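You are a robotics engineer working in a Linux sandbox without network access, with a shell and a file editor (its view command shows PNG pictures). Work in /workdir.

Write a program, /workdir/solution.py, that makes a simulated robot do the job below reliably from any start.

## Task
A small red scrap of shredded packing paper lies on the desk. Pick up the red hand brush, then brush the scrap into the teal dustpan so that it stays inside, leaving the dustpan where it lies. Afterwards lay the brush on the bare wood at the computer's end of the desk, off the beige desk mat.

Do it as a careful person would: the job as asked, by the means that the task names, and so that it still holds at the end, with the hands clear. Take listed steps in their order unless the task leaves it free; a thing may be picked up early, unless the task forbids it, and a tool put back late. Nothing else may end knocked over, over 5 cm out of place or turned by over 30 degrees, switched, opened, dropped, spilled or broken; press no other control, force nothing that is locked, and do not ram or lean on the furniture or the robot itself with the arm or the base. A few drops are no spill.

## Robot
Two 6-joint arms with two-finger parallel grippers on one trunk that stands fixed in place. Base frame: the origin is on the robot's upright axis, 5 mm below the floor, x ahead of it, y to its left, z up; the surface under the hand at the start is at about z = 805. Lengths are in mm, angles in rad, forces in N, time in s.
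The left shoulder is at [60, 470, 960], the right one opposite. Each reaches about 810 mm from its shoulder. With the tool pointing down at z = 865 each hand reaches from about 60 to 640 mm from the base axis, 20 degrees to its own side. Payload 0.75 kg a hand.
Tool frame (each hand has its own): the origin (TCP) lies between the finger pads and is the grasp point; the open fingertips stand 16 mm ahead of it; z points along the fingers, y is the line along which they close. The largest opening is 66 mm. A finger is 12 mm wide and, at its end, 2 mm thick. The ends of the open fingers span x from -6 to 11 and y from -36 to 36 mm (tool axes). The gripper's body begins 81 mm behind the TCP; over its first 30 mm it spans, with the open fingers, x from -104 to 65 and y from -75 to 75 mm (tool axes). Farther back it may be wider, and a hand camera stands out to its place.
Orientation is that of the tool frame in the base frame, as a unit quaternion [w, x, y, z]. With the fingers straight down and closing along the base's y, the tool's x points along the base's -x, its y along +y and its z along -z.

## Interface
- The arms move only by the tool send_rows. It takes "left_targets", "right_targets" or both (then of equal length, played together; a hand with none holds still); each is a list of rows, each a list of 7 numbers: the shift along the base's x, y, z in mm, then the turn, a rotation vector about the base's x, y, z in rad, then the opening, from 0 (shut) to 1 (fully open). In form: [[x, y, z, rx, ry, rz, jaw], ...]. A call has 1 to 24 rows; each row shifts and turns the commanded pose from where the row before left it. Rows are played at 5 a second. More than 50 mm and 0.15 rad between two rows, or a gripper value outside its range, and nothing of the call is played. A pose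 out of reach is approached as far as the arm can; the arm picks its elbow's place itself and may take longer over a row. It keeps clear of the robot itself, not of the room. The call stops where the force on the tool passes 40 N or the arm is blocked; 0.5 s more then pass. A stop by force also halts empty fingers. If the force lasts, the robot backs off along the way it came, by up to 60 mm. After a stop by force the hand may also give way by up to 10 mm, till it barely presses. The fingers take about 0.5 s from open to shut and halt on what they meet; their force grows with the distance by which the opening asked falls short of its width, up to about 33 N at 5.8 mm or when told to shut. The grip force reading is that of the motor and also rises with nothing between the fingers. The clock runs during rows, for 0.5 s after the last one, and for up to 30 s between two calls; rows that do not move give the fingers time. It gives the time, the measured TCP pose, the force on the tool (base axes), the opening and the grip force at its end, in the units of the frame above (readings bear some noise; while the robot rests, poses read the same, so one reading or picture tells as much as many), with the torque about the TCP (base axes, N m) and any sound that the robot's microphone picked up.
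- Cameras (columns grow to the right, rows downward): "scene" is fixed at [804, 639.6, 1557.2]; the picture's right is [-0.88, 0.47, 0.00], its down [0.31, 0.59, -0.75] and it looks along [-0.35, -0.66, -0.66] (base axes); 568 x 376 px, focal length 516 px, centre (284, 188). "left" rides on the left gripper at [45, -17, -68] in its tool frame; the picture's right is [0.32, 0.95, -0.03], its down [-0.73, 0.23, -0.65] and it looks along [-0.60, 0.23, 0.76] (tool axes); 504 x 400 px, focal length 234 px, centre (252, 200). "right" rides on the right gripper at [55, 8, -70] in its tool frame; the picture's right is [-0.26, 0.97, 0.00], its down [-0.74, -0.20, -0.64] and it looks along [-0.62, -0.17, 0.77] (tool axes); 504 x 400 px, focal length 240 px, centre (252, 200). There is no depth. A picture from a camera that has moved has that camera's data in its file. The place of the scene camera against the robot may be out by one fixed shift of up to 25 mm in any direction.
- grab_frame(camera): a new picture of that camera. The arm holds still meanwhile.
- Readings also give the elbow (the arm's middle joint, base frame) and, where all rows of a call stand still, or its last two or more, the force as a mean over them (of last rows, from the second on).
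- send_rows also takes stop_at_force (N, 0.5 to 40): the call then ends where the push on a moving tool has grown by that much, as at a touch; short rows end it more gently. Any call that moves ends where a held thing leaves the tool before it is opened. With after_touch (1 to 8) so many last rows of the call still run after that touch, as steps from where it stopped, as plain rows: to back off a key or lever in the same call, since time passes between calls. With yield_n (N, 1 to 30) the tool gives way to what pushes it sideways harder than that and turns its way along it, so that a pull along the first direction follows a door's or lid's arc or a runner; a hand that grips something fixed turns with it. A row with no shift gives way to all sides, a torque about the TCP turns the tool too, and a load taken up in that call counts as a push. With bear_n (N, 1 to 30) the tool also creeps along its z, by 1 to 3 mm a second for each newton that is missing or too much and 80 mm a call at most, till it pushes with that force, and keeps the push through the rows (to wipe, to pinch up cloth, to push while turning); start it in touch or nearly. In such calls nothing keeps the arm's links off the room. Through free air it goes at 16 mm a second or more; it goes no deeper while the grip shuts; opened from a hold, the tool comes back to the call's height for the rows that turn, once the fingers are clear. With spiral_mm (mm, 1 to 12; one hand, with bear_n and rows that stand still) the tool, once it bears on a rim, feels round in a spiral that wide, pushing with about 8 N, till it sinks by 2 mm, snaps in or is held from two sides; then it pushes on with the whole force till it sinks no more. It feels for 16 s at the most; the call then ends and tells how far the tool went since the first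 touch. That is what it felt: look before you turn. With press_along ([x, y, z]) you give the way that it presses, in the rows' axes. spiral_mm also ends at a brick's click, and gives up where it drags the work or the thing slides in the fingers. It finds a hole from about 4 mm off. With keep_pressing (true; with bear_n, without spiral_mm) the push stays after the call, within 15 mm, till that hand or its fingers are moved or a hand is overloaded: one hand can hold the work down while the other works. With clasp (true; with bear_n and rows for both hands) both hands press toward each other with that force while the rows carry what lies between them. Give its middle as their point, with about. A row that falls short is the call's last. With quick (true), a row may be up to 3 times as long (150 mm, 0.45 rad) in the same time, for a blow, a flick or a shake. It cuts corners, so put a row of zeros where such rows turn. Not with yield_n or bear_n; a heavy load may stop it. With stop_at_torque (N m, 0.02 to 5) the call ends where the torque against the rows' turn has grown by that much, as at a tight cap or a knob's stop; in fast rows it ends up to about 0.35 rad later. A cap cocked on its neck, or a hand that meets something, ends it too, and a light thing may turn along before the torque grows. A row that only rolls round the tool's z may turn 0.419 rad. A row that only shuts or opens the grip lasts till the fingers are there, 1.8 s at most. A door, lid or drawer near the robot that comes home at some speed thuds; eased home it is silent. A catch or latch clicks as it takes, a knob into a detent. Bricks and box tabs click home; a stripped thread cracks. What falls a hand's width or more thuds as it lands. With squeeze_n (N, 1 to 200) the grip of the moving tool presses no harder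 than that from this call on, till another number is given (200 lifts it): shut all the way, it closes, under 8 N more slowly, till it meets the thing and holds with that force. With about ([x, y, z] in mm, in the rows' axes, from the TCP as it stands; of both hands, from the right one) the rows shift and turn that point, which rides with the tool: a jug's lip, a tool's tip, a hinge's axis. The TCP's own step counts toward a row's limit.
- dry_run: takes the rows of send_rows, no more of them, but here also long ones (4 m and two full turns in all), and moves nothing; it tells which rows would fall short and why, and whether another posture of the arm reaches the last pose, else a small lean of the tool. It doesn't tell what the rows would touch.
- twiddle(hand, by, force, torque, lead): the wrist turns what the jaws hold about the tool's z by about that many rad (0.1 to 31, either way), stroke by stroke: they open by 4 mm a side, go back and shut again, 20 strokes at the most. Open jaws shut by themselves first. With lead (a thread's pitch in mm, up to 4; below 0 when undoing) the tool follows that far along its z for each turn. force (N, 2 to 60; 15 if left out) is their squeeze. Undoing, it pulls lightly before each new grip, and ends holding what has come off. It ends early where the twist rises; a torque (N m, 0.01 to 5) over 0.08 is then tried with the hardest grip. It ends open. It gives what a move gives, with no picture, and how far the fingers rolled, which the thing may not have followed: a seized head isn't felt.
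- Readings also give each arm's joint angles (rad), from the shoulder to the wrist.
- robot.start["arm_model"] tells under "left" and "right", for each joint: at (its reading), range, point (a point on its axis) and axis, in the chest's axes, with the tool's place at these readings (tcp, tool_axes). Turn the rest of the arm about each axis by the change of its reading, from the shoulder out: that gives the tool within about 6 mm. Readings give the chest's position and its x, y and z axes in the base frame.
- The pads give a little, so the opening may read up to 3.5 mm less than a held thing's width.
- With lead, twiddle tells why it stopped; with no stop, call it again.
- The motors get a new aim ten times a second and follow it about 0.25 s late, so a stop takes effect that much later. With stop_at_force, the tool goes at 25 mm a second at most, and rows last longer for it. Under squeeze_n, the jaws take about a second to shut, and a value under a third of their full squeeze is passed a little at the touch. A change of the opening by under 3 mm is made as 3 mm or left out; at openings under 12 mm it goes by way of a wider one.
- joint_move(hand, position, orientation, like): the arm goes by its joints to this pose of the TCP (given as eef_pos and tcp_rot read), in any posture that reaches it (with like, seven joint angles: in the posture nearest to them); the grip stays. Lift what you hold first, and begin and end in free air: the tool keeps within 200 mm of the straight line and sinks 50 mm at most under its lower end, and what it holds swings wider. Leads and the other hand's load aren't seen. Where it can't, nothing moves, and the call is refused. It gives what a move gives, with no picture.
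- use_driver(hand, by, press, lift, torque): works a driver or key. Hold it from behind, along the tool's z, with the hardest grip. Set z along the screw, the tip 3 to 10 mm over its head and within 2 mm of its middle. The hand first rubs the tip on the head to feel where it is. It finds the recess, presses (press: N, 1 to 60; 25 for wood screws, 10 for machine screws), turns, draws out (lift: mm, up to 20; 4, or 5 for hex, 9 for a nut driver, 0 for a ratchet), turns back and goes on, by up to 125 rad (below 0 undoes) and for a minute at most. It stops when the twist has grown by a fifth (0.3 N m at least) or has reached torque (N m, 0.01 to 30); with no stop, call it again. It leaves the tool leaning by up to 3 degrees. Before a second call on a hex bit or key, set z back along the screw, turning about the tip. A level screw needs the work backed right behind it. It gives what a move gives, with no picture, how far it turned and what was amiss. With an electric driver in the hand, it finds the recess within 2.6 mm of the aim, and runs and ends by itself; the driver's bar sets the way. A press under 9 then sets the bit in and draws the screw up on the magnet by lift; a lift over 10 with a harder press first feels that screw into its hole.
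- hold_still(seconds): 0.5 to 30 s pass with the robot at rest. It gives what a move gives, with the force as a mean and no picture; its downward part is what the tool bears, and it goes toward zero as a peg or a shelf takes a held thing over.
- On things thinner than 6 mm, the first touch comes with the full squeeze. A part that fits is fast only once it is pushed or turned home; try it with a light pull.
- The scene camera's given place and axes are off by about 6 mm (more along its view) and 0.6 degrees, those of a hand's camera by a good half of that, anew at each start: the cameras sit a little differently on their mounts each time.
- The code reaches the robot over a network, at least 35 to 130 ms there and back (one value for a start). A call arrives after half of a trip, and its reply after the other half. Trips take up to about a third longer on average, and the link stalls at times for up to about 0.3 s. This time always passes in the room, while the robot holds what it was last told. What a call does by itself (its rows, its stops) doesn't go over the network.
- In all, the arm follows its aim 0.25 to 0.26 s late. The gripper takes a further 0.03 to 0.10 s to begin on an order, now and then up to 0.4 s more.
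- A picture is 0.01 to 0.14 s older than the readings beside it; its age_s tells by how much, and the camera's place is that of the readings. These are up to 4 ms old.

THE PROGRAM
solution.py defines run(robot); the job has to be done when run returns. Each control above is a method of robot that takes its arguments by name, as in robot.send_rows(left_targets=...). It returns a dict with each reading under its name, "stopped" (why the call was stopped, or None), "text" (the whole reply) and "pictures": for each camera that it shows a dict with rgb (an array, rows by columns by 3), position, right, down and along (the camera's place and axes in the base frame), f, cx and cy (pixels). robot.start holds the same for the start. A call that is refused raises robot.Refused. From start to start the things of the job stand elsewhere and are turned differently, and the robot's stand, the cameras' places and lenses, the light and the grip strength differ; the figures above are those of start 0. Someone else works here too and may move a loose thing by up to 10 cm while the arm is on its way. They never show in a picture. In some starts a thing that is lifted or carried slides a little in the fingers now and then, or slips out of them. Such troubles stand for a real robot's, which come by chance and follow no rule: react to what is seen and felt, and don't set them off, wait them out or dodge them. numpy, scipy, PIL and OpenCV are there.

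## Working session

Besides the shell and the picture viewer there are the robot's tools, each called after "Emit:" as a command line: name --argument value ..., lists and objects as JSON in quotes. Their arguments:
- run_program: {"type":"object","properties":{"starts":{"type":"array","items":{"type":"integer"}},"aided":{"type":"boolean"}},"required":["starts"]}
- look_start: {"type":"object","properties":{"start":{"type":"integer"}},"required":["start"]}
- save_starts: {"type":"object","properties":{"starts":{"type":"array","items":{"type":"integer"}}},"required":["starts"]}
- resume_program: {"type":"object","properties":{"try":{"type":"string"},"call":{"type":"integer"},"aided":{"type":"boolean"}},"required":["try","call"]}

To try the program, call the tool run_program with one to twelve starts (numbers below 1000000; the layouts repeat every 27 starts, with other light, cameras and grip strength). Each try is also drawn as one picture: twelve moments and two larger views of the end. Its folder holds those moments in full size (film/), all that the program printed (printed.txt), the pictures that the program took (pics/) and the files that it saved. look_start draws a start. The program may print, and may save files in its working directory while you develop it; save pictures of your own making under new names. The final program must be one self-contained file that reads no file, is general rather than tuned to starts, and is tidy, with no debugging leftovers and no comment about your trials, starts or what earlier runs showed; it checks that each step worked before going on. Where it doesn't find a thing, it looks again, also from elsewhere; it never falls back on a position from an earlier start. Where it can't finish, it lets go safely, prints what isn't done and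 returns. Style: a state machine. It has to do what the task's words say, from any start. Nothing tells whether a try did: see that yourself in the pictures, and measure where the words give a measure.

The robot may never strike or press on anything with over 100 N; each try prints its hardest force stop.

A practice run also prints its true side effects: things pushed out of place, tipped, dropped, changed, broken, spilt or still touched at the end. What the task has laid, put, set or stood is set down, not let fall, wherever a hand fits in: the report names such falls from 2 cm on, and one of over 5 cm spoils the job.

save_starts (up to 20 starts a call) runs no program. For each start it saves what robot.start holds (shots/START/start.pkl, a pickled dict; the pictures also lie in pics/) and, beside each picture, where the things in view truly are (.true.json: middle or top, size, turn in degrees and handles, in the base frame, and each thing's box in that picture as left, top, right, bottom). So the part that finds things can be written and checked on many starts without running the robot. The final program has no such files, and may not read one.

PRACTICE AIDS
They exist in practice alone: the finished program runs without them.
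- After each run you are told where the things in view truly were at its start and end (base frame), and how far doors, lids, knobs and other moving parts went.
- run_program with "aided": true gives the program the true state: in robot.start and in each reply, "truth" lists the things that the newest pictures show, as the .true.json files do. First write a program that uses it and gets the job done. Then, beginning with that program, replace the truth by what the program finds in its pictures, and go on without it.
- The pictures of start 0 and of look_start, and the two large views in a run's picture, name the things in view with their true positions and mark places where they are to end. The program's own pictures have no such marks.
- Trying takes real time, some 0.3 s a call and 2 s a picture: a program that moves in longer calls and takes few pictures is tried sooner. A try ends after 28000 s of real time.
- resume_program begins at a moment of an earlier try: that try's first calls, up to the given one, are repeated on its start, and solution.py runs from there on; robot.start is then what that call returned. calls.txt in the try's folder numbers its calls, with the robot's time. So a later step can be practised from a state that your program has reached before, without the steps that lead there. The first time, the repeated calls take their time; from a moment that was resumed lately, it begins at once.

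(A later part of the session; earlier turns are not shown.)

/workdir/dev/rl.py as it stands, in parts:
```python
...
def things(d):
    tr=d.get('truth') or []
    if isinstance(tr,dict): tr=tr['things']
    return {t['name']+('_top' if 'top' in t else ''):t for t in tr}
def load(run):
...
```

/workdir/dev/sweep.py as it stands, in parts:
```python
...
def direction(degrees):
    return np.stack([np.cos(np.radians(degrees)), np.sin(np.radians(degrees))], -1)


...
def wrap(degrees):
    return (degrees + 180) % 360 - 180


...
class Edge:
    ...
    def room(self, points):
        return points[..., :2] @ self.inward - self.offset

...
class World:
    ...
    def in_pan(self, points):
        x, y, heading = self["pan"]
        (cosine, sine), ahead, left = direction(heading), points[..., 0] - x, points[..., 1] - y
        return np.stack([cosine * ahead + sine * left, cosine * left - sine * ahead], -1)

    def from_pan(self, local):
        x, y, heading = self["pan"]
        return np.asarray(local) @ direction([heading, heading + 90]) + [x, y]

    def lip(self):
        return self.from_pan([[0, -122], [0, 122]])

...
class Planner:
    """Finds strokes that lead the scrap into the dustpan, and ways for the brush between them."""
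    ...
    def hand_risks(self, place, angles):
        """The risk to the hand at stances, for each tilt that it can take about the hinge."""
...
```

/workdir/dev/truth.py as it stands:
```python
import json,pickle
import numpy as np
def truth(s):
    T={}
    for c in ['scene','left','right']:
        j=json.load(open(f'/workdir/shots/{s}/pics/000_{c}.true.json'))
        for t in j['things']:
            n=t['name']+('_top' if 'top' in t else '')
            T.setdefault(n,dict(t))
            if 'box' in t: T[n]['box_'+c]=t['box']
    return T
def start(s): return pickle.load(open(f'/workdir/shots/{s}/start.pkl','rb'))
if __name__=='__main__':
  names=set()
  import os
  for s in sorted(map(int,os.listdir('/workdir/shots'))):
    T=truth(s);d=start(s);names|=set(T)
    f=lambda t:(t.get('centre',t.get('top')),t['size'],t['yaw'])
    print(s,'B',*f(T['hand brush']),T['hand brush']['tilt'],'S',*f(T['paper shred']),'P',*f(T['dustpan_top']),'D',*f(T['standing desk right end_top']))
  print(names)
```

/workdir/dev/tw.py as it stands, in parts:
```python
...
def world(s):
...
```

```bash
cd /workdir; grep -v '^    pic' runs/056_start391/spy.txt | cut -c1-170 | sed 's/berr.*gap/gap/' | tail -75
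```

```text
   -> S[-41 -91]  TRUE S[-41 -91 a29 t0] dpan[0 0 0] gap 71/72 grip[-261 -1 62 -1 6] w21.4
APPROACH @57 t128
    plan 17.6 5.2s | phi-77/-77 h-39 p14-14 r10 ->[-15 -8] +1
    drag 59 to -65 -115 -39 14 22 err -4 -3 -2 1 2
SWEEP @59 t140
    drag 62 to -65 -114 -39 14 22 err -1 -6 -1 0 2
    drag 63 to -33 -11 -39 14 22 err 7 6 0 -1 1
WITHDRAW @64 t146
    drag 65 to -3 -79 -39 20 0 err -1 5 1 1 0
FIND_SCRAP @65 t149
   -> S[-21 -31]  TRUE S[-21 -32 a10 t0] dpan[0 0 0] gap 75/74 grip[-261 -1 62 -1 5] w21.6
APPROACH @67 t151
    plan 9.6 12.4s | phi-77/-77 h-36 p10-10 r2 ->[-15 -8] +1
    drag 68 to -45 -50 -36 10 0 err -1 5 1 1 1
SWEEP @68 t162
    drag 70 to -46 -51 -36 10 22 err -1 -2 -1 0 0
    drag 71 to -35 -8 -36 10 22 err 1 -2 -1 -1 0
WITHDRAW @72 t165
    drag 73 to -1 -75 -36 24 0 err -1 1 1 1 0
FIND_SCRAP @73 t169
   -> S[-15 -3]  TRUE S[-15 -3 a171 t0] dpan[0 0 0] gap 75/74 grip[-261 -2 62 -1 5] w21.6
APPROACH @74 t169
    plan 6.3 0.8s | phi-100/-100 h-68 p2-2 r5 ->[115 45] +0
    drag 76 to -58 2 -69 2 0 err -11 -10 0 2 -1
SWEEP @76 t178
FIND_SCRAP @77 t178
   -> S[-10 9]  TRUE S[-14 9 a163 t0] dpan[-1 5 2] gap 79/78 grip[-262 -2 62 -1 4] w21.4
APPROACH @83 t190
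    plan 4.4 0.5s | phi-100/-100 h-70 p2-2 r3 ->[115 45] +0
    drag 85 to -49 18 -71 2 22 err 0 -7 -1 0 -1
SWEEP @85 t197
    drag 88 to -47 14 -71 2 22 err 1 -5 0 0 0
    drag 89 to -11 26 -71 2 22 err -1 5 0 0 0
WITHDRAW @90 t203
    drag 93 to -17 -25 -71 16 22 err 5 -8 -1 -1 0
FIND_SCRAP @93 t211
   -> S[3 22]  TRUE S[1 24 a115 t8] dpan[-1 6 3] gap 79/80 grip[-262 -1 64 -1 4] w21.6
APPROACH @94 t211
    plan 5.1 1.6s | phi-88/-88 h-73 p2-2 r3 ->[98 66] +0
    drag 95 to -28 30 -74 2 22 err -3 3 0 1 0
SWEEP @95 t217
    drag 99 to -29 31 -74 2 22 err -1 1 0 0 0
    drag 100 to -10 39 -74 2 22 err 1 4 0 0 0
WITHDRAW @101 t224
    drag 104 to -21 -20 -74 16 22 err 5 -9 -1 -1 0
FIND_SCRAP @104 t229
   -> S[22 41]  TRUE S[23 41 a112 t10] dpan[-1 6 3] gap 82/80 grip[-263 -1 64 0 3] w21.6
APPROACH @106 t233
    plan 3.8 0.6s | phi-112/-88 h-71 p10-10 r2 ->[115 45] +0
    drag 108 to -14 55 -72 10 22 err -4 1 0 -1 0
SWEEP @108 t242
FIND_SCRAP @110 t244
   -> S[19 44]  TRUE S[23 41 a112 t10] dpan[9 6 0] gap 68/65 grip[-264 -1 64 -1 3] w21.4
APPROACH @110 t244
    plan 4.4 0.5s | phi-100/-100 h-73 p10-10 r2 ->[98 66] +0
    drag 111 to -14 51 -73 10 22 err 0 -4 0 0 0
SWEEP @111 t248
    drag 114 to -14 51 -73 10 22 err -1 0 0 1 0
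    drag 115 to 87 79 -73 10 22 err -3 9 0 2 1
WITHDRAW @116 t254
    drag 119 to 87 28 -73 16 0 err -2 1 1 2 0
FIND_SCRAP @119 t260
   -> S[105 87]  TRUE S[106 86 a121 t0] dpan[9 6 0] gap 66/65 grip[-261 -1 65 0 3] w21.6
LAY_DOWN @121 t262
    drag 123 to 68 -218 -3 3 0 err -1 7 0 0 3
   TROUBLE the dustpan has moved  TRUE S[105 86 a122 t0] dpan[38 -2 24] gap 84/84
RECOVER @125 t282
   -> S?  TRUE S[105 86 a122 t0] dpan[38 -2 24] gap 84/84 grip[-261 0 66 -1 3] w21.6
FIND_SCRAP @126 t284
   -> S[105 85]  TRUE S[105 86 a122 t0] dpan[38 -2 24] gap 85/84 grip[-257 -1 68 -1 3] w21.6
LAY_DOWN @130 t291
    drag 132 to 34 -188 0 3 0 err -2 4 0 1 1
    drag 135 to 34 -188 0 -2 0 err -1 -1 -1 2 0
INSPECT @141 t312
   -> S[106 81]  TRUE S[105 86 a122 t0] dpan[38 -2 24] gap 84/84 
```

```bash
cd /workdir; grep -v '^    pic' runs/056_start394/spy.txt | cut -c1-170 | sed 's/berr.*gap/gap/' | tail -75
```

```text
    drag 48 to -19 -171 -70 -1 0 err 0 -9 -1 0 -3
SWEEP @48 t105
    drag 51 to -19 -171 -70 12 0 err 7 -6 0 -4 -3
    drag 52 to -31 -17 -70 12 0 err 5 0 0 -3 0
WITHDRAW @53 t112
    drag 54 to -28 -76 -70 12 0 err 5 -5 0 -1 -1
FIND_SCRAP @54 t114
   -> S[-31 -8]  TRUE S[-30 -9 a19 t0] dpan[0 0 0] gap 68/68 grip[-261 1 65 -1 1] w21.4
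APPROACH @55 t114
    plan 4.4 1.3s | phi-88/-88 h-71 p2-14 r3 ->[115 45] +0
    drag 56 to -64 -1 -72 2 22 err -1 -8 -2 -1 0
SWEEP @56 t120
    drag 59 to -64 -1 -72 2 22 err 1 -4 0 -1 0
    drag 60 to 1 23 -72 5 22 err 2 -4 -1 -1 0
    drag 62 to 13 27 -72 6 22 err 3 -4 0 -1 0
    drag 64 to 24 32 -72 7 22 err 1 -3 -1 -1 0
    drag 66 to 42 38 -72 8 22 err -4 6 0 2 1
    drag 68 to 108 62 -72 14 22 err 2 0 0 -1 1
WITHDRAW @69 t133
FIND_SCRAP @69 t133
   -> S[53 15]  TRUE S[52 13 a20 t9] dpan[0 0 0] gap 65/68 grip[-262 1 65 0 1] w21.4
MAKE_ROOM @69 t133
    drag 72 to -40 -147 -6 6 0 err -2 13 2 0 2
    drag 75 to -51 -148 -6 6 0 err -5 11 1 2 1
    drag 78 to -61 -149 -6 6 0 err -3 3 1 1 0
    drag 81 to -72 -149 -6 6 0 err -2 2 0 0 0
    drag 84 to -83 -150 -6 6 0 err -6 -6 0 0 0
    drag 87 to -92 -151 -6 6 0 err -10 -19 -1 -2 0
    drag 89 to -100 -152 -6 6 0 err -13 -19 -1 -1 -1
    drag 91 to -82 -151 -6 6 0 err 0 -3 0 -1 -1
FIND_SCRAP @91 t170
   -> S[53 14]  TRUE S[52 13 a20 t8] dpan[0 0 0] berr[-20 -20 z-11 y4.1] grip[-274 -2 66 15 12] w25.4
REGRIP @93 t175
    drag 94 to 54 -208 -80 3 0 err -13 29 2 0 -2
    drag 95 to 54 -208 -80 -2 0 err -11 24 1 -2 -3
   STOP 98 stopped in row 1 (left hand): the force on the tool passed its limit at 40 N (the readings are from after the stop); the commanded pose is now the mea
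   TROUBLE stopped in row 1 (left hand): the force on the tool passed its limit at 40 N (the readings are from after the stop); the commanded pose is now the measured one
RECOVER @98 t187
   -> S?  TRUE S[52 13 a20 t8] dpan[0 0 0] berr[-43 20 z1 y15.0] grip[-274 -2 66 15 12] w21.4
FIND_SCRAP @99 t188
   -> S[54 14]  TRUE S[52 13 a20 t8] dpan[0 0 0] gap 77/79 grip[-250 0 56 3 5] w21.4
APPROACH @103 t194
    plan 1.9 0.6s | phi-112/-88 h-40 p4-4 r1 ->[115 45] +0
    drag 107 to 2 15 -41 4 0 err -3 6 0 1 2
SWEEP @107 t216
FIND_SCRAP @109 t219
   -> S?  TRUE S[57 15 a23 t0] dpan[-4 8 -1] gap 78/81 grip[-259 1 64 0 4] w21.4
PEEK @118 t232
   -> S?  TRUE S[57 15 a23 t0] dpan[-4 8 -1] gap 78/81 grip[-259 1 64 0 4] w21.4
UNCOVER @118 t232
    drag 120 to 85 -199 -80 8 0 err -1 -2 0 0 -1
    drag 121 to 32 -221 -58 5 0 err -1 -2 -1 0 0
   -> S[58 15]  TRUE S[57 15 a23 t0] dpan[-4 8 -1] gap 77/81 grip[-257 2 64 0 3] w21.8
APPROACH @123 t248
    plan 1.9 0.6s | phi-112/-88 h-41 p4-4 r1 ->[115 45] +0
    drag 126 to 7 16 -41 4 0 err -2 9 1 -1 2
SWEEP @126 t264
    drag 129 to 8 16 -41 4 22 err 4 2 0 -1 2
    drag 130 to 95 65 -65 4 22 err 1 5 0 0 0
WITHDRAW @131 t270
    drag 134 to 64 -8 -65 18 -28 err 4 2 2 0 -1
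FIND_SCRAP @134 t278
   -> S[116 62]  TRUE S[117 62 a170 t0] dpan[-4 8 -1] gap 79/81 grip[-255 3 63 0 3] w21.8
LAY_DOWN @136 t282
    drag 139 to 49 -201 -3 3 0 err -3 0 -1 2 2
   TROUBLE the dustpan has moved  TRUE S[116 61 a171 t0] dpan[-5 21 7] gap 87/99
RECOVER @141 t300
   -> S[116 62]  TRUE S[116 61 a171 t0] dpan[-5 21 7] gap 87/99 grip[-254 3 64 0 3] w21.8
FIND_SCRAP @142 t302
   -> S[116 62]  TRUE S[116 61 a171 t0] dpan[-5 21 7] gap 87/99 grip[-254 3 64 0 3] w21.8
LAY_DOWN @142 t302
    drag 143 to 38 -193 6 3 0 err -2 3 0 2 1
    drag 145 to 38 -193 6 -2 0 err -2 -2 0 2 0
INSPECT @151 t316
   -> S[118 62]  TRUE S[116 61 a171 t0] dpan[-5 21 7] gap 86/99 
```

```bash
cd /workdir/dev; cat tw.py; cat e10.py; cat rl.py; cat sub.py; cat build.py
```

```text
"worlds from truth, and plan drawings"
from rl import *
from truth import truth,start
def world(s):
    T=truth(s);r=Rb();r.start=start(s);arms={h:Arm(r,h) for h in('left','right')};w=World(arms)
    D=T['standing desk right end_top'];a=D['yaw']+90;o=np.array(D['top'][:2]);ex,ey=direction([a,a+90])
    w.reset('desk',D['top'][2]);P=true_pan(T);w.reset('pan',[*P[:2,3],bearing(P[:,0])]);B=true_brush(T);w.reset('brush',[*B[:2,3],bearing(B[:,0]),2])
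    w.front=Edge(ex,o@ex-262);w.mat=Edge(-ey,-o@ey-220);w.back=Edge(-ex,-o@ex-245);w.end=Edge(ey,o@ey-215)
    w.box=Edge(-ex,-o@ex-254);w.flank=Edge(-ey,-o@ey+88)
    if 'keycap box' in T:
        b=T['keycap box'];c=np.array(b['centre'][:2]);e=direction([b['yaw'],b['yaw']-90]);w.box=Edge(e[1],c@e[1]+82);w.flank=Edge(e[0],c@e[0]+100)
    w.reset('grip',[-253,0,64,0,0]);S=T['paper shred']
    return w,Scrap(np.array(S['centre'][:2]),12*direction(S['yaw']))
F=lambda p:(int(400-p[1]),int(850-p[0]))
def sketch(w):
    im=np.full((750,800,3),255,np.uint8)
    for e in(w.front,w.mat,w.box,w.end):
        c=e.inward*e.offset;t=e.inward[::-1]*[1,-1]*2000;cv2.line(im,F(c-t),F(c+t),(0,0,0),1)
    for l in([[0,122],[205,122],[205,-122],[0,-122]],[[205,12],[342,12],[342,-12],[205,-12]]): cv2.polylines(im,[np.array([F(p) for p in w.from_pan(l)])],False,(0,150,150),3)
    cv2.polylines(im,[np.array([F(p) for p in w.from_pan([[0,122],[0,-122]])])],False,(0,150,150),1)
    return im
def stance(im,c,col): cv2.line(im,F(c[:2]),F(c[:2]-150*direction(c[2])),col,2);cv2.line(im,F(c[:2]),F(c[:2]-253*direction(c[2])),col,1)
from tw import *
import time
ims=[];ss=list(map(int,sys.argv[1:])) or list(range(27))
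for s in ss:
    w,S=world(s);p=Planner(w);g=p.gap()
    if g<66: k=p.before_box();print('  gap',g.round(),np.r_[w.in_pan(k),k[2:],p.risk(k[:2],k[2:])].round());w.box.offset-=min(87-g,36)
    t=time.time();c,ch=p.route(S);im=sketch(w)
    print(s,'%.1f %.1fs'%(c,time.time()-t),w.in_pan(S.place).round(),*['| phi%d/%d h%d p%d-%d r%.1f >%d,%d a%d'%(k.slant,round(k.slant+k.start[2]-k.end[2]),k.start[2],k.start[3],k.end[3],k.risk,*w.in_pan(k.target).round(),(k.lie-w['pan'][2])%180) for k in ch])
    for k in ch: stance(im,k.start,(0,180,0));stance(im,k.end,(0,0,255));cv2.arrowedLine(im,F(k.scrap),F(k.target),(255,0,0),2)
    ims.append(im)
mont(ims,'/workdir/dev/m.png',min(7,len(ss)),.35 if len(ss)>8 else .6,ss)
"replay logs"
import sys,pickle;sys.path.insert(0,'/workdir/dev')
import sweep
from sweep import *
from mont import mont
np.set_printoptions(precision=1,suppress=True,linewidth=200)
class Rb: pass
def things(d):
    tr=d.get('truth') or []
    if isinstance(tr,dict): tr=tr['things']
    return {t['name']+('_top' if 'top' in t else ''):t for t in tr}
def load(run):
    L=pickle.load(open(f'/workdir/runs/{run}/log.pkl','rb'));st=int(run.split('start')[1])
    r=Rb();r.start=L[0];arms={h:Arm(r,h) for h in('left','right')};V=[];T={}
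    for d in L:
        T.update(things(d))
        if 'left_eef_pos' in d: last=d
        pics={d['cam']:d['pic']} if 'pic' in d else d.get('pictures') or {}
        for c,p in pics.items():
            if c=='scene': continue
            for a in arms.values(): a.read(last)
            v=View(c,p,arms);v.T=dict(T);v.raw=p['rgb'];v.width=last['left_grip_width'];V.append(v)
    return arms,V
def true_pan(T):
    P=T['dustpan'];z=T['standing desk right end_top']['top'][2];return frame(attitude(P['yaw']+180),[*(P['centre'][:2]+171.5*direction(P['yaw'])),z])
def true_brush(T):
    B=T['hand brush'];return frame(attitude(B['yaw']),[*(B['centre'][:2]+138*direction(B['yaw'])),B['centre'][2]-39])
def draw(v,poses):
    im=cv2.resize(v.raw,None,fx=2,fy=2)
    for c,col in(('teal',(0,255,0)),('red',(255,255,0))):
        for p in v.outlines[c][0]: cv2.circle(im,tuple((p*2+.5).round().astype(int)),1,col,-1)
    for n,P in poses.items():
        for c,k in SHAPES[n]: cv2.polylines(im,[cv2.convexHull((v.project(apply(P,k))*2+.5).round().astype(np.int32))],True,(255,0,255),1)
    return im
def errs(w,T,held=False):
    o=[]
    for n,f in(('pan',true_pan),('brush',true_brush)):
        if n in w.known and not(held and n=='brush'):
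            d=difference(w.pose(n),f(T));o.append(np.r_[d[:3],np.degrees(d[5])].round(1))
    return o
def edge_errs(w,T):
    D=T['standing desk right end_top'];R=attitude(D['yaw']+90)[:2,:2];P=lambda x,y:np.array(D['top'][:2])+R@[x,y]
    sh=w.pose('pan')@np.linalg.inv(true_pan(T));P2=lambda x,y:apply(sh,[*P(x,y),D['top'][2]])
    return np.array([w.front.room(P2(-262,-100)),w.front.room(P2(-262,200)),w.mat.room(P2(-190,220)),w.mat.room(P2(200,220)),w.back.room(P2(250,-50)),w.back.room(P2(250,100))]).round()
def sub(f,a,b):
    import glob
    f=f if '.' in f else glob.glob(f'/workdir/src/*{f}*')[0]
    s=open(f).read();assert s.count(a)==1,(f,s.count(a),a);open(f,'w').write(s.replace(a,b))
def cut(f,a,z,b):
    import glob
    f=f if '.' in f else glob.glob(f'/workdir/src/*{f}*')[0]
    s=open(f).read();assert s.count(a)==1,(f,s.count(a),a);i=s.index(a);k=s.index(z,i+1) if z else len(s);open(f,'w').write(s[:i]+b+s[k:])
import glob,sys,shutil
src=''.join(open(f).read() for f in sorted(glob.glob('/workdir/src/*.py')))
open('/workdir/dev/sweep.py','w').write(src)
if 'final' in sys.argv: open('/workdir/solution.py','w').write(src)
elif 'dev' in sys.argv: open('/workdir/solution.py','w').write(src+open('/workdir/dev/hook.py').read())
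```

```bash
cd /workdir; for r in 401 403; do echo == $r; grep -v '^    pic' runs/056_start$r/spy.txt | cut -c1-150 | sed 's/berr.*gap/gap/; s/grip.*//' | grep -v '^FIND\|^SWEEP\|^WITHDRAW\|^APPROACH' | head -62; done
```

```text
== 401
SURVEY @0 t0
   -> S[412 -103]  TRUE S[413 -101 a96 t0] dpan[0 0 0] gap 54/54 
PICK_UP @8 t8
TAKE_HANDLE @19 t23
    drag 24 to 319 -190 -93 10 0 err -3 -2 0 0 0
   -> S[413 -103]  TRUE S[413 -101 a96 t0] dpan[0 0 0] gap 55/54 
MAKE_ROOM @26 t32
    drag 29 to -24 -150 -25 6 0 err 2 6 1 -3 2
   TROUBLE the box is not where it should be  TRUE S[413 -101 a96 t0] dpan[0 0 0] gap 56/54
RECOVER @36 t56
   -> S?  TRUE S[413 -101 a96 t0] dpan[0 0 0] gap 56/54 
   -> S[413 -103]  TRUE S[413 -101 a96 t0] dpan[0 0 0] gap 56/54 
MAKE_ROOM @39 t60
    drag 41 to -24 -150 -25 6 0 err 1 2 0 1 0
    drag 46 to -34 -152 -25 6 0 err -2 1 0 0 0
   TROUBLE the box is not where it should be  TRUE S[413 -101 a96 t0] dpan[0 0 0] gap 54/54
RECOVER @53 t88
   -> S?  TRUE S[413 -101 a96 t0] dpan[0 0 0] gap 54/54 
   -> S[413 -103]  TRUE S[413 -101 a96 t0] dpan[0 0 0] gap 54/54 
    plan 36.6 28.8s | phi88/88 h-83 p4-4 r0 ->[255 -178] +3
    drag 60 to 426 -67 -84 -1 0 err -4 2 0 5 -1
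    drag 64 to 425 -67 -84 4 -22 err -6 -9 1 2 -2
    drag 65 to 253 -148 -84 4 -22 err -2 -6 0 0 -2
    drag 67 to 331 -166 -84 4 28 err -3 1 -1 3 0
   -> S[258 -173]  TRUE S[255 -174 a108 t0] dpan[0 0 0] gap 54/54 
    plan 145.9 35.1s | phi-8/-8 h-101 p12-12 r15 ->[255 -24] +5
    drag 70 to 259 -201 -102 -1 0 err -1 -2 0 1 0
    drag 73 to 255 -202 -102 12 0 err 13 -4 0 -6 -1
    drag 74 to 255 -32 -102 12 0 err 6 2 0 -5 0
    drag 76 to 257 -92 -102 12 0 err -1 -2 0 1 0
   -> S[255 -17]  TRUE S[255 -17 a106 t0] dpan[-1 -2 1] gap 54/55 
    plan 135.1 13.6s | phi88/88 h-19 p4-4 r81 ->[255 -178] +4
LAY_DOWN @77 t186
    drag 80 to 109 -234 -3 3 0 err -1 7 0 0 4
    drag 83 to 108 -233 -3 -2 0 err 1 9 0 1 3
INSPECT @87 t223
   -> S[255 -16]  TRUE S[255 -17 a106 t0] dpan[-1 -2 1] gap 53/55 
== 403
SURVEY @0 t0
   -> S[400 -4]  TRUE S[398 -4 a179 t0] dpan[0 0 0] berr[1 -1 z-1 y-0.2] 
PICK_UP @8 t9
TAKE_HANDLE @19 t23
    drag 24 to 305 -237 -90 10 0 err -1 -2 0 0 0
   -> S[399 -5]  TRUE S[398 -4 a179 t0] dpan[0 0 0] berr[2 -1 z0 y-0.1] 
MAKE_ROOM @26 t31
    drag 29 to 0 -145 -4 6 0 err 5 8 1 -3 3
    drag 32 to -11 -145 -4 6 0 err 3 3 1 -2 2
    drag 34 to -21 -146 -4 6 0 err 4 4 0 -4 1
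    drag 36 to -32 -147 -4 6 0 err 3 1 0 -2 0
    drag 38 to -43 -148 -4 6 0 err -7 -8 0 0 0
    drag 40 to -54 -149 -4 6 0 err -15 -22 -1 1 -1
    drag 43 to -66 -152 -4 6 0 err -13 -28 -2 -1 0
    drag 45 to -70 -153 -4 6 0 err -7 -10 0 -1 -1
    drag 47 to -53 -152 -4 6 0 err 12 14 1 -3 0
   -> S[398 -4]  TRUE S[398 -4 a179 t0] dpan[0 0 0] gap 68/50 
    plan 19.6 27.6s | phi88/88 h-37 p6-6 r1 ->[255 -178] +3
    drag 53 to 403 33 -37 6 -22 err 1 22 0 5 1
    drag 56 to 402 33 -37 6 -22 err -3 9 0 5 1
    drag 57 to 247 -157 -37 6 -22 err -9 -2 0 5 -1
    drag 59 to 325 -140 -37 12 28 err -1 5 -1 1 0
   -> S[275 -156]  TRUE S[270 -156 a1 t0] dpan[0 0 0] gap 66/45 
REGRIP @60 t118
    drag 61 to 342 -209 -80 3 0 err -3 -1 0 3 -1
    drag 62 to 342 -209 -80 -2 0 err -4 2 0 2 -1
TAKE_HANDLE @68 t133
    drag 76 to 327 -205 -78 10 0 err -2 5 -1 3 1
   -> S[275 -156]  TRUE S[270 -156 a1 t0] dpan[0 0 0] gap 66/45 
    plan 19.9 25.9s | phi88/88 h-79 p2-2 r1 ->[115 -178] +4
    drag 78 to 308 -132 -80 -1 0 err 1 3 0 1 1
    drag 81 to 308 -131 -80 2 -22 err 1 6 1 -1 0
    drag 82 to 137 -155 -80 2 -22 err 4 4 1 -2 -1
    drag 84 to 200 -194 -80 2 28 err 3 2 -1 1 0
   -> S[99 -181]  TRUE S[99 -180 a12 t0] dpan[0 0 0] gap 70/45 
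    plan 16.0 9.6s | phi8/8 h-17 p12-12 r1 ->[-15 -160] +2
    drag 87 to 128 -186 -18 -1 0 err 0 6 0 0 2
    drag 90 to 127 -187 -18 12 0 err 2 4 0 -3 1
    drag 91 to -7 -162 -18 12 0 err 3 -2 0 -3 1
    drag 93 to 52 -172 -18 12 0 err 3 1 0 1 0
   -> S[-7 -160]  TRUE S[-6 -159 a70 t0] dpan[0 0 0] gap 70/45 
    plan 16.3 7.0s | phi0/0 h-67 p12-12 r2 ->[-32 -100] +3
    drag 96 to 3 -186 -67 -1 0 err -1 -5 0 1 -2
    drag 99 to 3 -185 -67 12 0 err 5 -3 0 -3 -2
    drag 100 to -30 -105 -67 12 0 err 3 1 0 -3 -1
    drag 102 to 5 -185 -67 12 0 err -1 -3 -1 2 -1
   -> S[-3 -182]  TRUE S[-3 -177 a88 t0] dpan[-1 -9 -4] gap 63/39 
    plan 23.0 5.6s | phi-15/-15 h-64 p12-12 r6 ->[-32 -66] +2
    drag 113 to 4 -210 -65 -1 0 err -1 -2 0 3 1
    drag 115 to 3 -213 -65 12 0 err 1 -6 0 0 -1
    drag 116 to -30 -75 -65 12 0 err 2 -2 0 -1 0
    drag 118 to -22 -106 -65 18 0 err 5 -3 0 -1 0
   -> S[-26 -66]  TRUE S[-26 -66 a26 t0] dpan[-1 -9 -4] gap 64/39 
    plan 11.3 1.9s | phi-88/-88 h-61 p2-14 r6 ->[38 -24] +1
    drag 122 to -62 -69 -62 2 22 err -4 -12 -1 -2 0
    drag 127 to -63 -68 -62 2 22 err -2 -11 -2 -1 1
    drag 128 to -1 -27 -62 9 22 err -6 17 1 4 0
    drag 130 to 14 -21 -62 11 22 err -9 12 1 4 1
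    drag 134 to -26 -48 -62 17 22 err 0 -3 0 1 -1
   -> S?  TRUE S[-31 -40 a31 t0] dpan[-1 -9 -4] gap 35/39 
PEEK @145 t306
   -> S?  TRUE S[-31 -40 a31 t0] dpan[-1 -9 -4] gap 35/39 
```

```bash
cd /workdir/dev; cat pc.py; python pc.py 0.9 3 056_start403:30,33,37,41,46,49 056_start401:31,33,35
```

```text
"montage by spy call number: pc.py scale cols run:n,n,n run:n ..."
import numpy as np,cv2,sys,pickle
ims=[]
for a in sys.argv[3:]:
    r,ns=a.split(':');L=pickle.load(open(f'/workdir/runs/{r}/log.pkl','rb'))
    for n in ns.split(','):
        im=cv2.resize(np.asarray(L[int(n)]['pic']['rgb'],np.uint8)[...,::-1],(504,400));cv2.putText(im,r.split('start')[1]+':'+n,(2,18),0,.7,(0,255,255),2);ims.append(im)
c=int(sys.argv[2]);ims+=[ims[0]*0]*(-len(ims)%c);k=float(sys.argv[1])
cv2.imwrite('/workdir/dev/m.png',cv2.resize(np.vstack([np.hstack(ims[i:i+c]) for i in range(0,len(ims),c)]),None,fx=k,fy=k,interpolation=cv2.INTER_AREA))Traceback (most recent call last):
  File "/workdir/dev/pc.py", line 7, in <module>
    im=cv2.resize(np.asarray(L[int(n)]['pic']['rgb'],np.uint8)[...,::-1],(504,400));cv2.putText(im,r.split('start')[1]+':'+n,(2,18),0,.7,(0,255,255),2);ims.append(im)
                             ~~~~~~~~~^^^^^^^
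KeyError: 'pic'
```

View /workdir/dev/m.png

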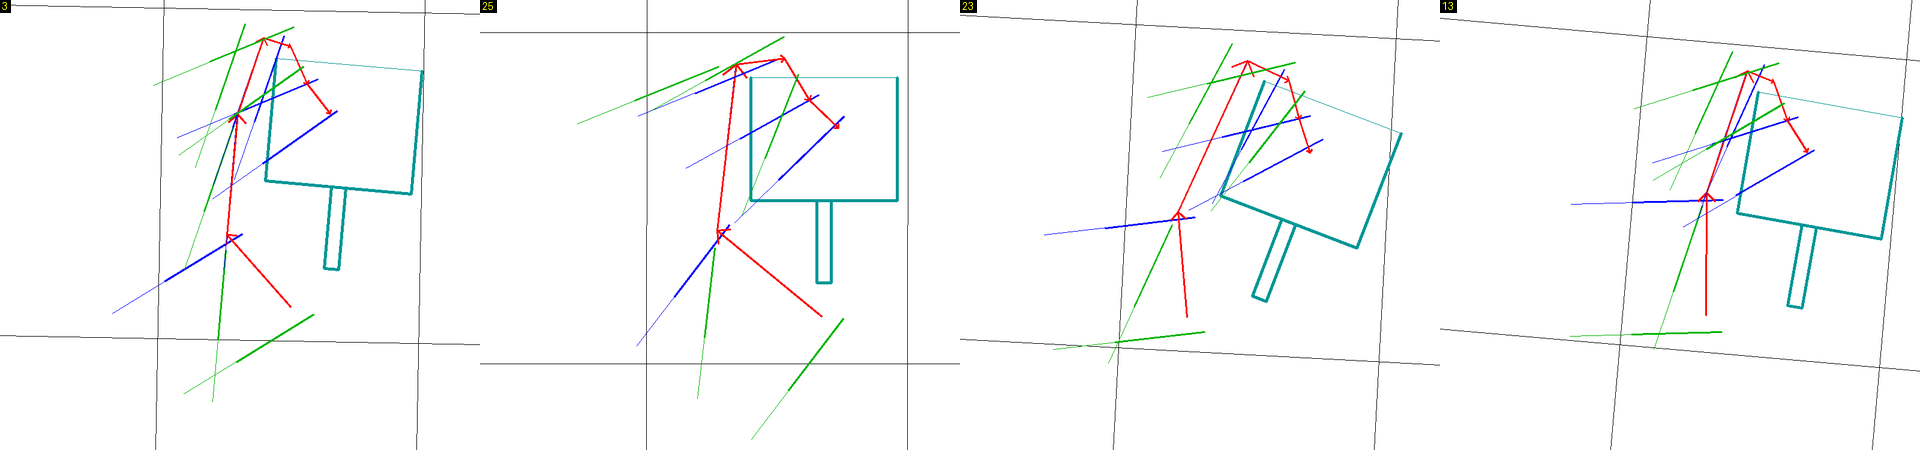

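```bash
cd /workdir/dev; sed -i "s/L\[int(n)\]\['pic'\]/next(d for d in L[int(n):] if 'pic' in d)['pic']/" pc.py; python pc.py 0.9 3 056_start403:30,33,37,41,46,49 056_start401:31,33,35
```

```text
(no output)
```

View /workdir/dev/m.png

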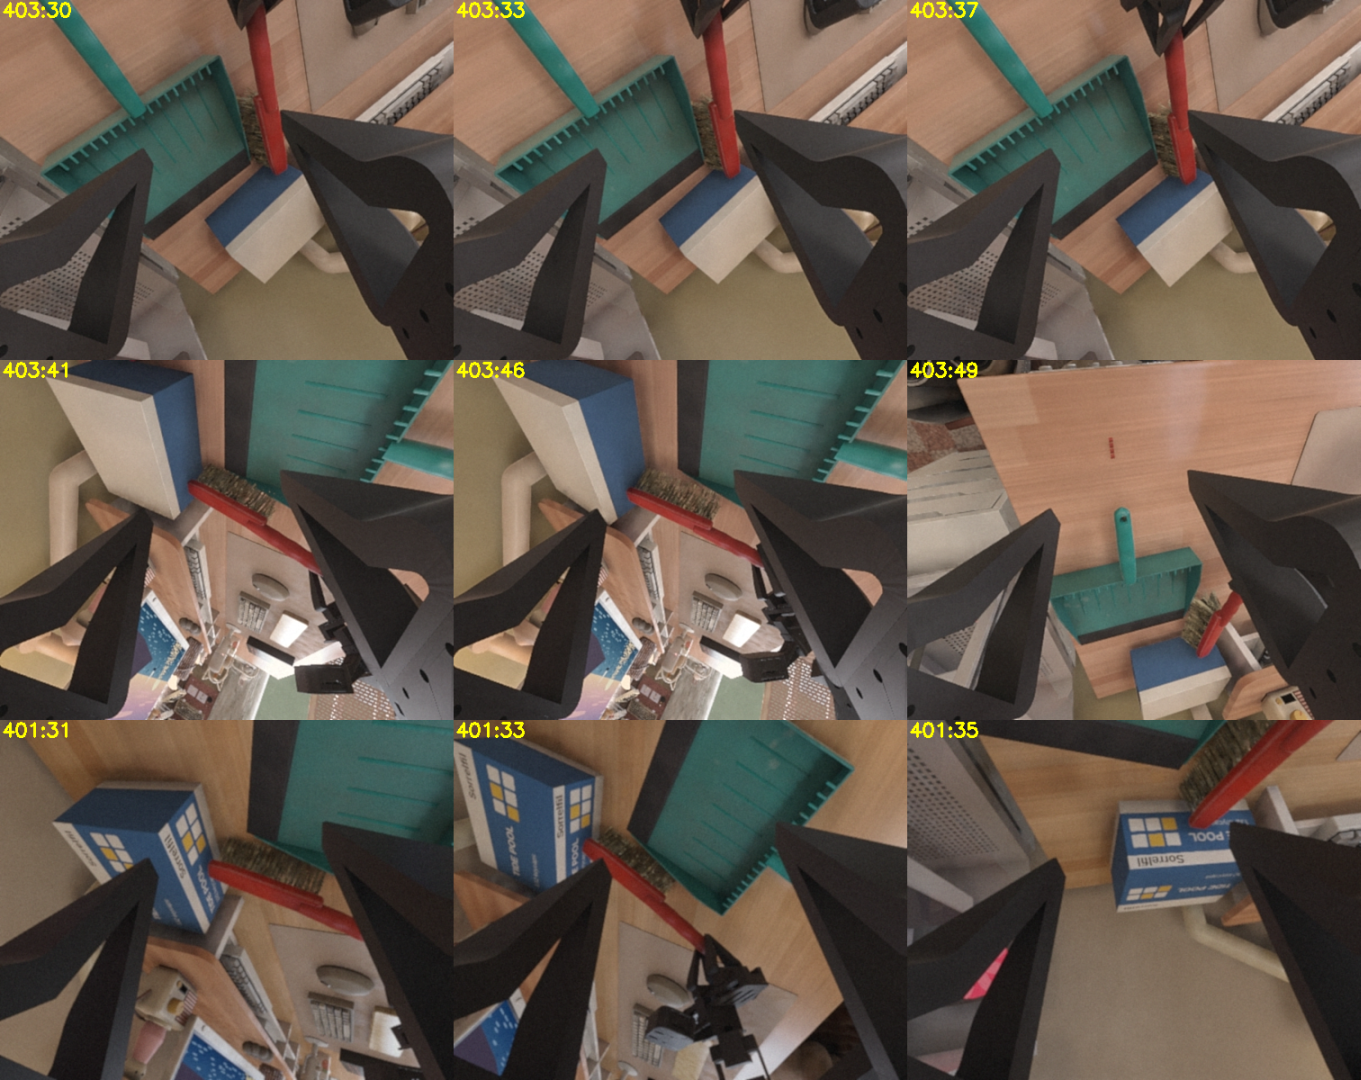

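```bash
cd /workdir/dev
cp -r ../src ../src_056
cat > e41.py <<'E'
from tw import *
for s in (2,3,13,16,19,23,24,25):
    w,S=world(s);p=Planner(w);T=truth(s);b=T['keycap box'];c=np.array(b['centre'][:2]);e=direction([b['yaw'],b['yaw']+90])
    K=w.in_pan(np.array([c+x*b['size'][0]/2*e[0]+y*b['size'][1]/2*e[1] for x in(-1,1) for y in(-1,1)]));K=K[np.argsort(-K[:,0])[:2]]
    hs=np.arange(-110,0,1.);o=[]
    for v in(-90,-50,0,50,90):
        r=p.hand_risks(w.from_pan([-35,v])[None],np.c_[hs,hs*0+3,hs*0+22]).min(-1);o.append(round(hs[np.argmax(r<1.5)]-wrap(w['pan'][2]+90)))
    print(s,'pan',w['pan'].round(),'box corners',K.round().tolist(),np.round(b['size']),'tilt',b.get('tilt'),'angle to lip',o,'scrap',w.in_pan(S.place).round(),'end room',w.end.room(w.lip()).round())
print({k:(np.round(v.get('centre',v.get('top'))),np.round(v['size'])) for k,v in T.items()})
E
python e41.py
```

```text
Traceback (most recent call last):
  File "/workdir/dev/e41.py", line 3, in <module>
    w,S=world(s);p=Planner(w);T=truth(s);b=T['keycap box'];c=np.array(b['centre'][:2]);e=direction([b['yaw'],b['yaw']+90])
                                           ~^^^^^^^^^^^^^^
KeyError: 'keycap box'
```

```bash
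cd /workdir/dev; cat > e41.py <<'E'
from tw import *
for r in (380,381,391,394,397,401,402,403):
    s=r%27;w,S=world(s);p=Planner(w);T={}
    for d in pickle.load(open(f'../runs/056_start{r}/log.pkl','rb')): T={**things(d),**T}
    b=T['keycap box'];c=np.array(b['centre'][:2]);e=direction([b['yaw'],b['yaw']+90])
    K=w.in_pan(np.array([c+x*b['size'][0]/2*e[0]+y*b['size'][1]/2*e[1] for x in(-1,1) for y in(-1,1)]));K=K[np.argsort(-K[:,0])[:2]]
    hs=np.arange(-110,0,1.);o=[]
    for v in(-90,-50,0,50,90):
        r=p.hand_risks(w.from_pan([-35,v])[None],np.c_[hs,hs*0+3,hs*0+22]).min(-1);o.append(round(hs[np.argmax(r<1.5)]-wrap(w['pan'][2]+90)))
    print(s,'pan',w['pan'].round(),'box',K.round().tolist(),np.round(b['size']),'angle to lip',o,'scrap',w.in_pan(S.place).round(),'end',w.end.room(w.lip()).round())
D=T['standing desk right end_top'];R=direction([D['yaw']+90,D['yaw']+180]).T
for k,v in T.items(): c=np.array(v.get('centre',v.get('top')))-D['top'];print(k,(c[:2]@R).round(),c[2].round(),np.round(v['size']),round(wrap(v['yaw']-D['yaw']-90)))
E
python e41.py
```

```text
2 pan [707. -97. 179.] box [[-109.0, 47.0], [-109.0, -153.0]] [200. 170. 108.] angle to lip [7, 9, 10, 13, 16] scrap [376. -89.] end [301.  57.]
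3 pan [ 742. -182.  175.] box [[-35.0, -212.0], [-42.0, -12.0]] [200. 170. 108.] angle to lip [21, 23, 28, -15, -15] scrap [410. -62.] end [246.   3.]
13 pan [ 675. -251.  170.] box [[-60.0, -218.0], [-81.0, -19.0]] [200. 170. 108.] angle to lip [21, 23, 42, -10, -10] scrap [ 381. -144.] end [242.  -1.]
16 pan [ 674. -218.  180.] box [[-62.0, -172.0], [-80.0, 27.0]] [200. 170. 108.] angle to lip [7, 8, 13, 42, -20] scrap [ 346. -239.] end [260.  17.]Traceback (most recent call last):
  File "/workdir/dev/e41.py", line 5, in <module>
    b=T['keycap box'];c=np.array(b['centre'][:2]);e=direction([b['yaw'],b['yaw']+90])
      ~^^^^^^^^^^^^^^
KeyError: 'keycap box'
```

```bash
cd /workdir/dev; sed -i 's/for r in (380,381,391,394,397,401,402,403)/for r in (401,402,403)/' e41.py; python e41.py
```

```text
23 pan [ 671. -221.  159.] box [[-25.0, -255.0], [-63.0, -59.0]] [200. 170. 108.] angle to lip [32, 33, 35, 49, 1] scrap [ 413. -102.] end [216. -16.]
24 pan [708. -57. 178.] box [[-55.0, -154.0], [-114.0, 38.0]] [200. 170. 108.] angle to lip [8, 8, 10, 12, 14] scrap [ 306. -140.] end [272.  29.]
25 pan [ 720. -173.  180.] box [[-23.0, -174.0], [-41.0, 25.0]] [200. 170. 108.] angle to lip [12, 13, 17, 46, -20] scrap [398.  -4.] end [262.  18.]
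hand brush [-89. 262.] 42.0 [284.  36.  78.] -90
paper shred [-183.  -71.] 2.0 [25.  5.  3.] -1
dustpan_top [ 81. -75.] 5.0 [143. 202.] 0
standing desk right end_top [0. 0.] 0.0 [340. 440.] -90
Traceback (most recent call last):
  File "/workdir/dev/e41.py", line 12, in <module>
    for k,v in T.items(): c=np.array(v.get('centre',v.get('top')))-D['top'];print(k,(c[:2]@R).round(),c[2].round(),np.round(v['size']),round(wrap(v['yaw']-D['yaw']-90)))
                                                                                                                            ~^^^^^^^^
KeyError: 'size'
```

```bash
cd /workdir; ls shots/3 shots/3/pics; ls runs/056_start403 runs/056_start403/film; python - <<'E'
import cv2,numpy as np,glob
ims=[cv2.imread(glob.glob(f'/workdir/shots/{s}/pics/*scene.png')[0]) for s in (3,13,23,25)]
ims=[cv2.resize(i,(852,564)) for i in ims]
cv2.imwrite('/workdir/dev/m.png',np.vstack([np.hstack(ims[:2]),np.hstack(ims[2:])]))
E
```

```text
shots/3:
pics
start.pkl

shots/3/pics:
000_left.json
000_left.png
000_left.true.json
000_right.json
000_right.png
000_right.true.json
000_scene.json
000_scene.png
000_scene.true.json
runs/056_start403:
calls.txt
film
film.png
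log.pkl
pics
printed.txt
snap.pkl
solution.py
spy.txt

runs/056_start403/film:
00_0s.png
01_17s.png
02_36s.png
03_53s.png
04_92s.png
05_110s.png
06_140s.png
07_184s.png
08_222s.png
09_276s.png
10_331s.png
11_373s.png
```

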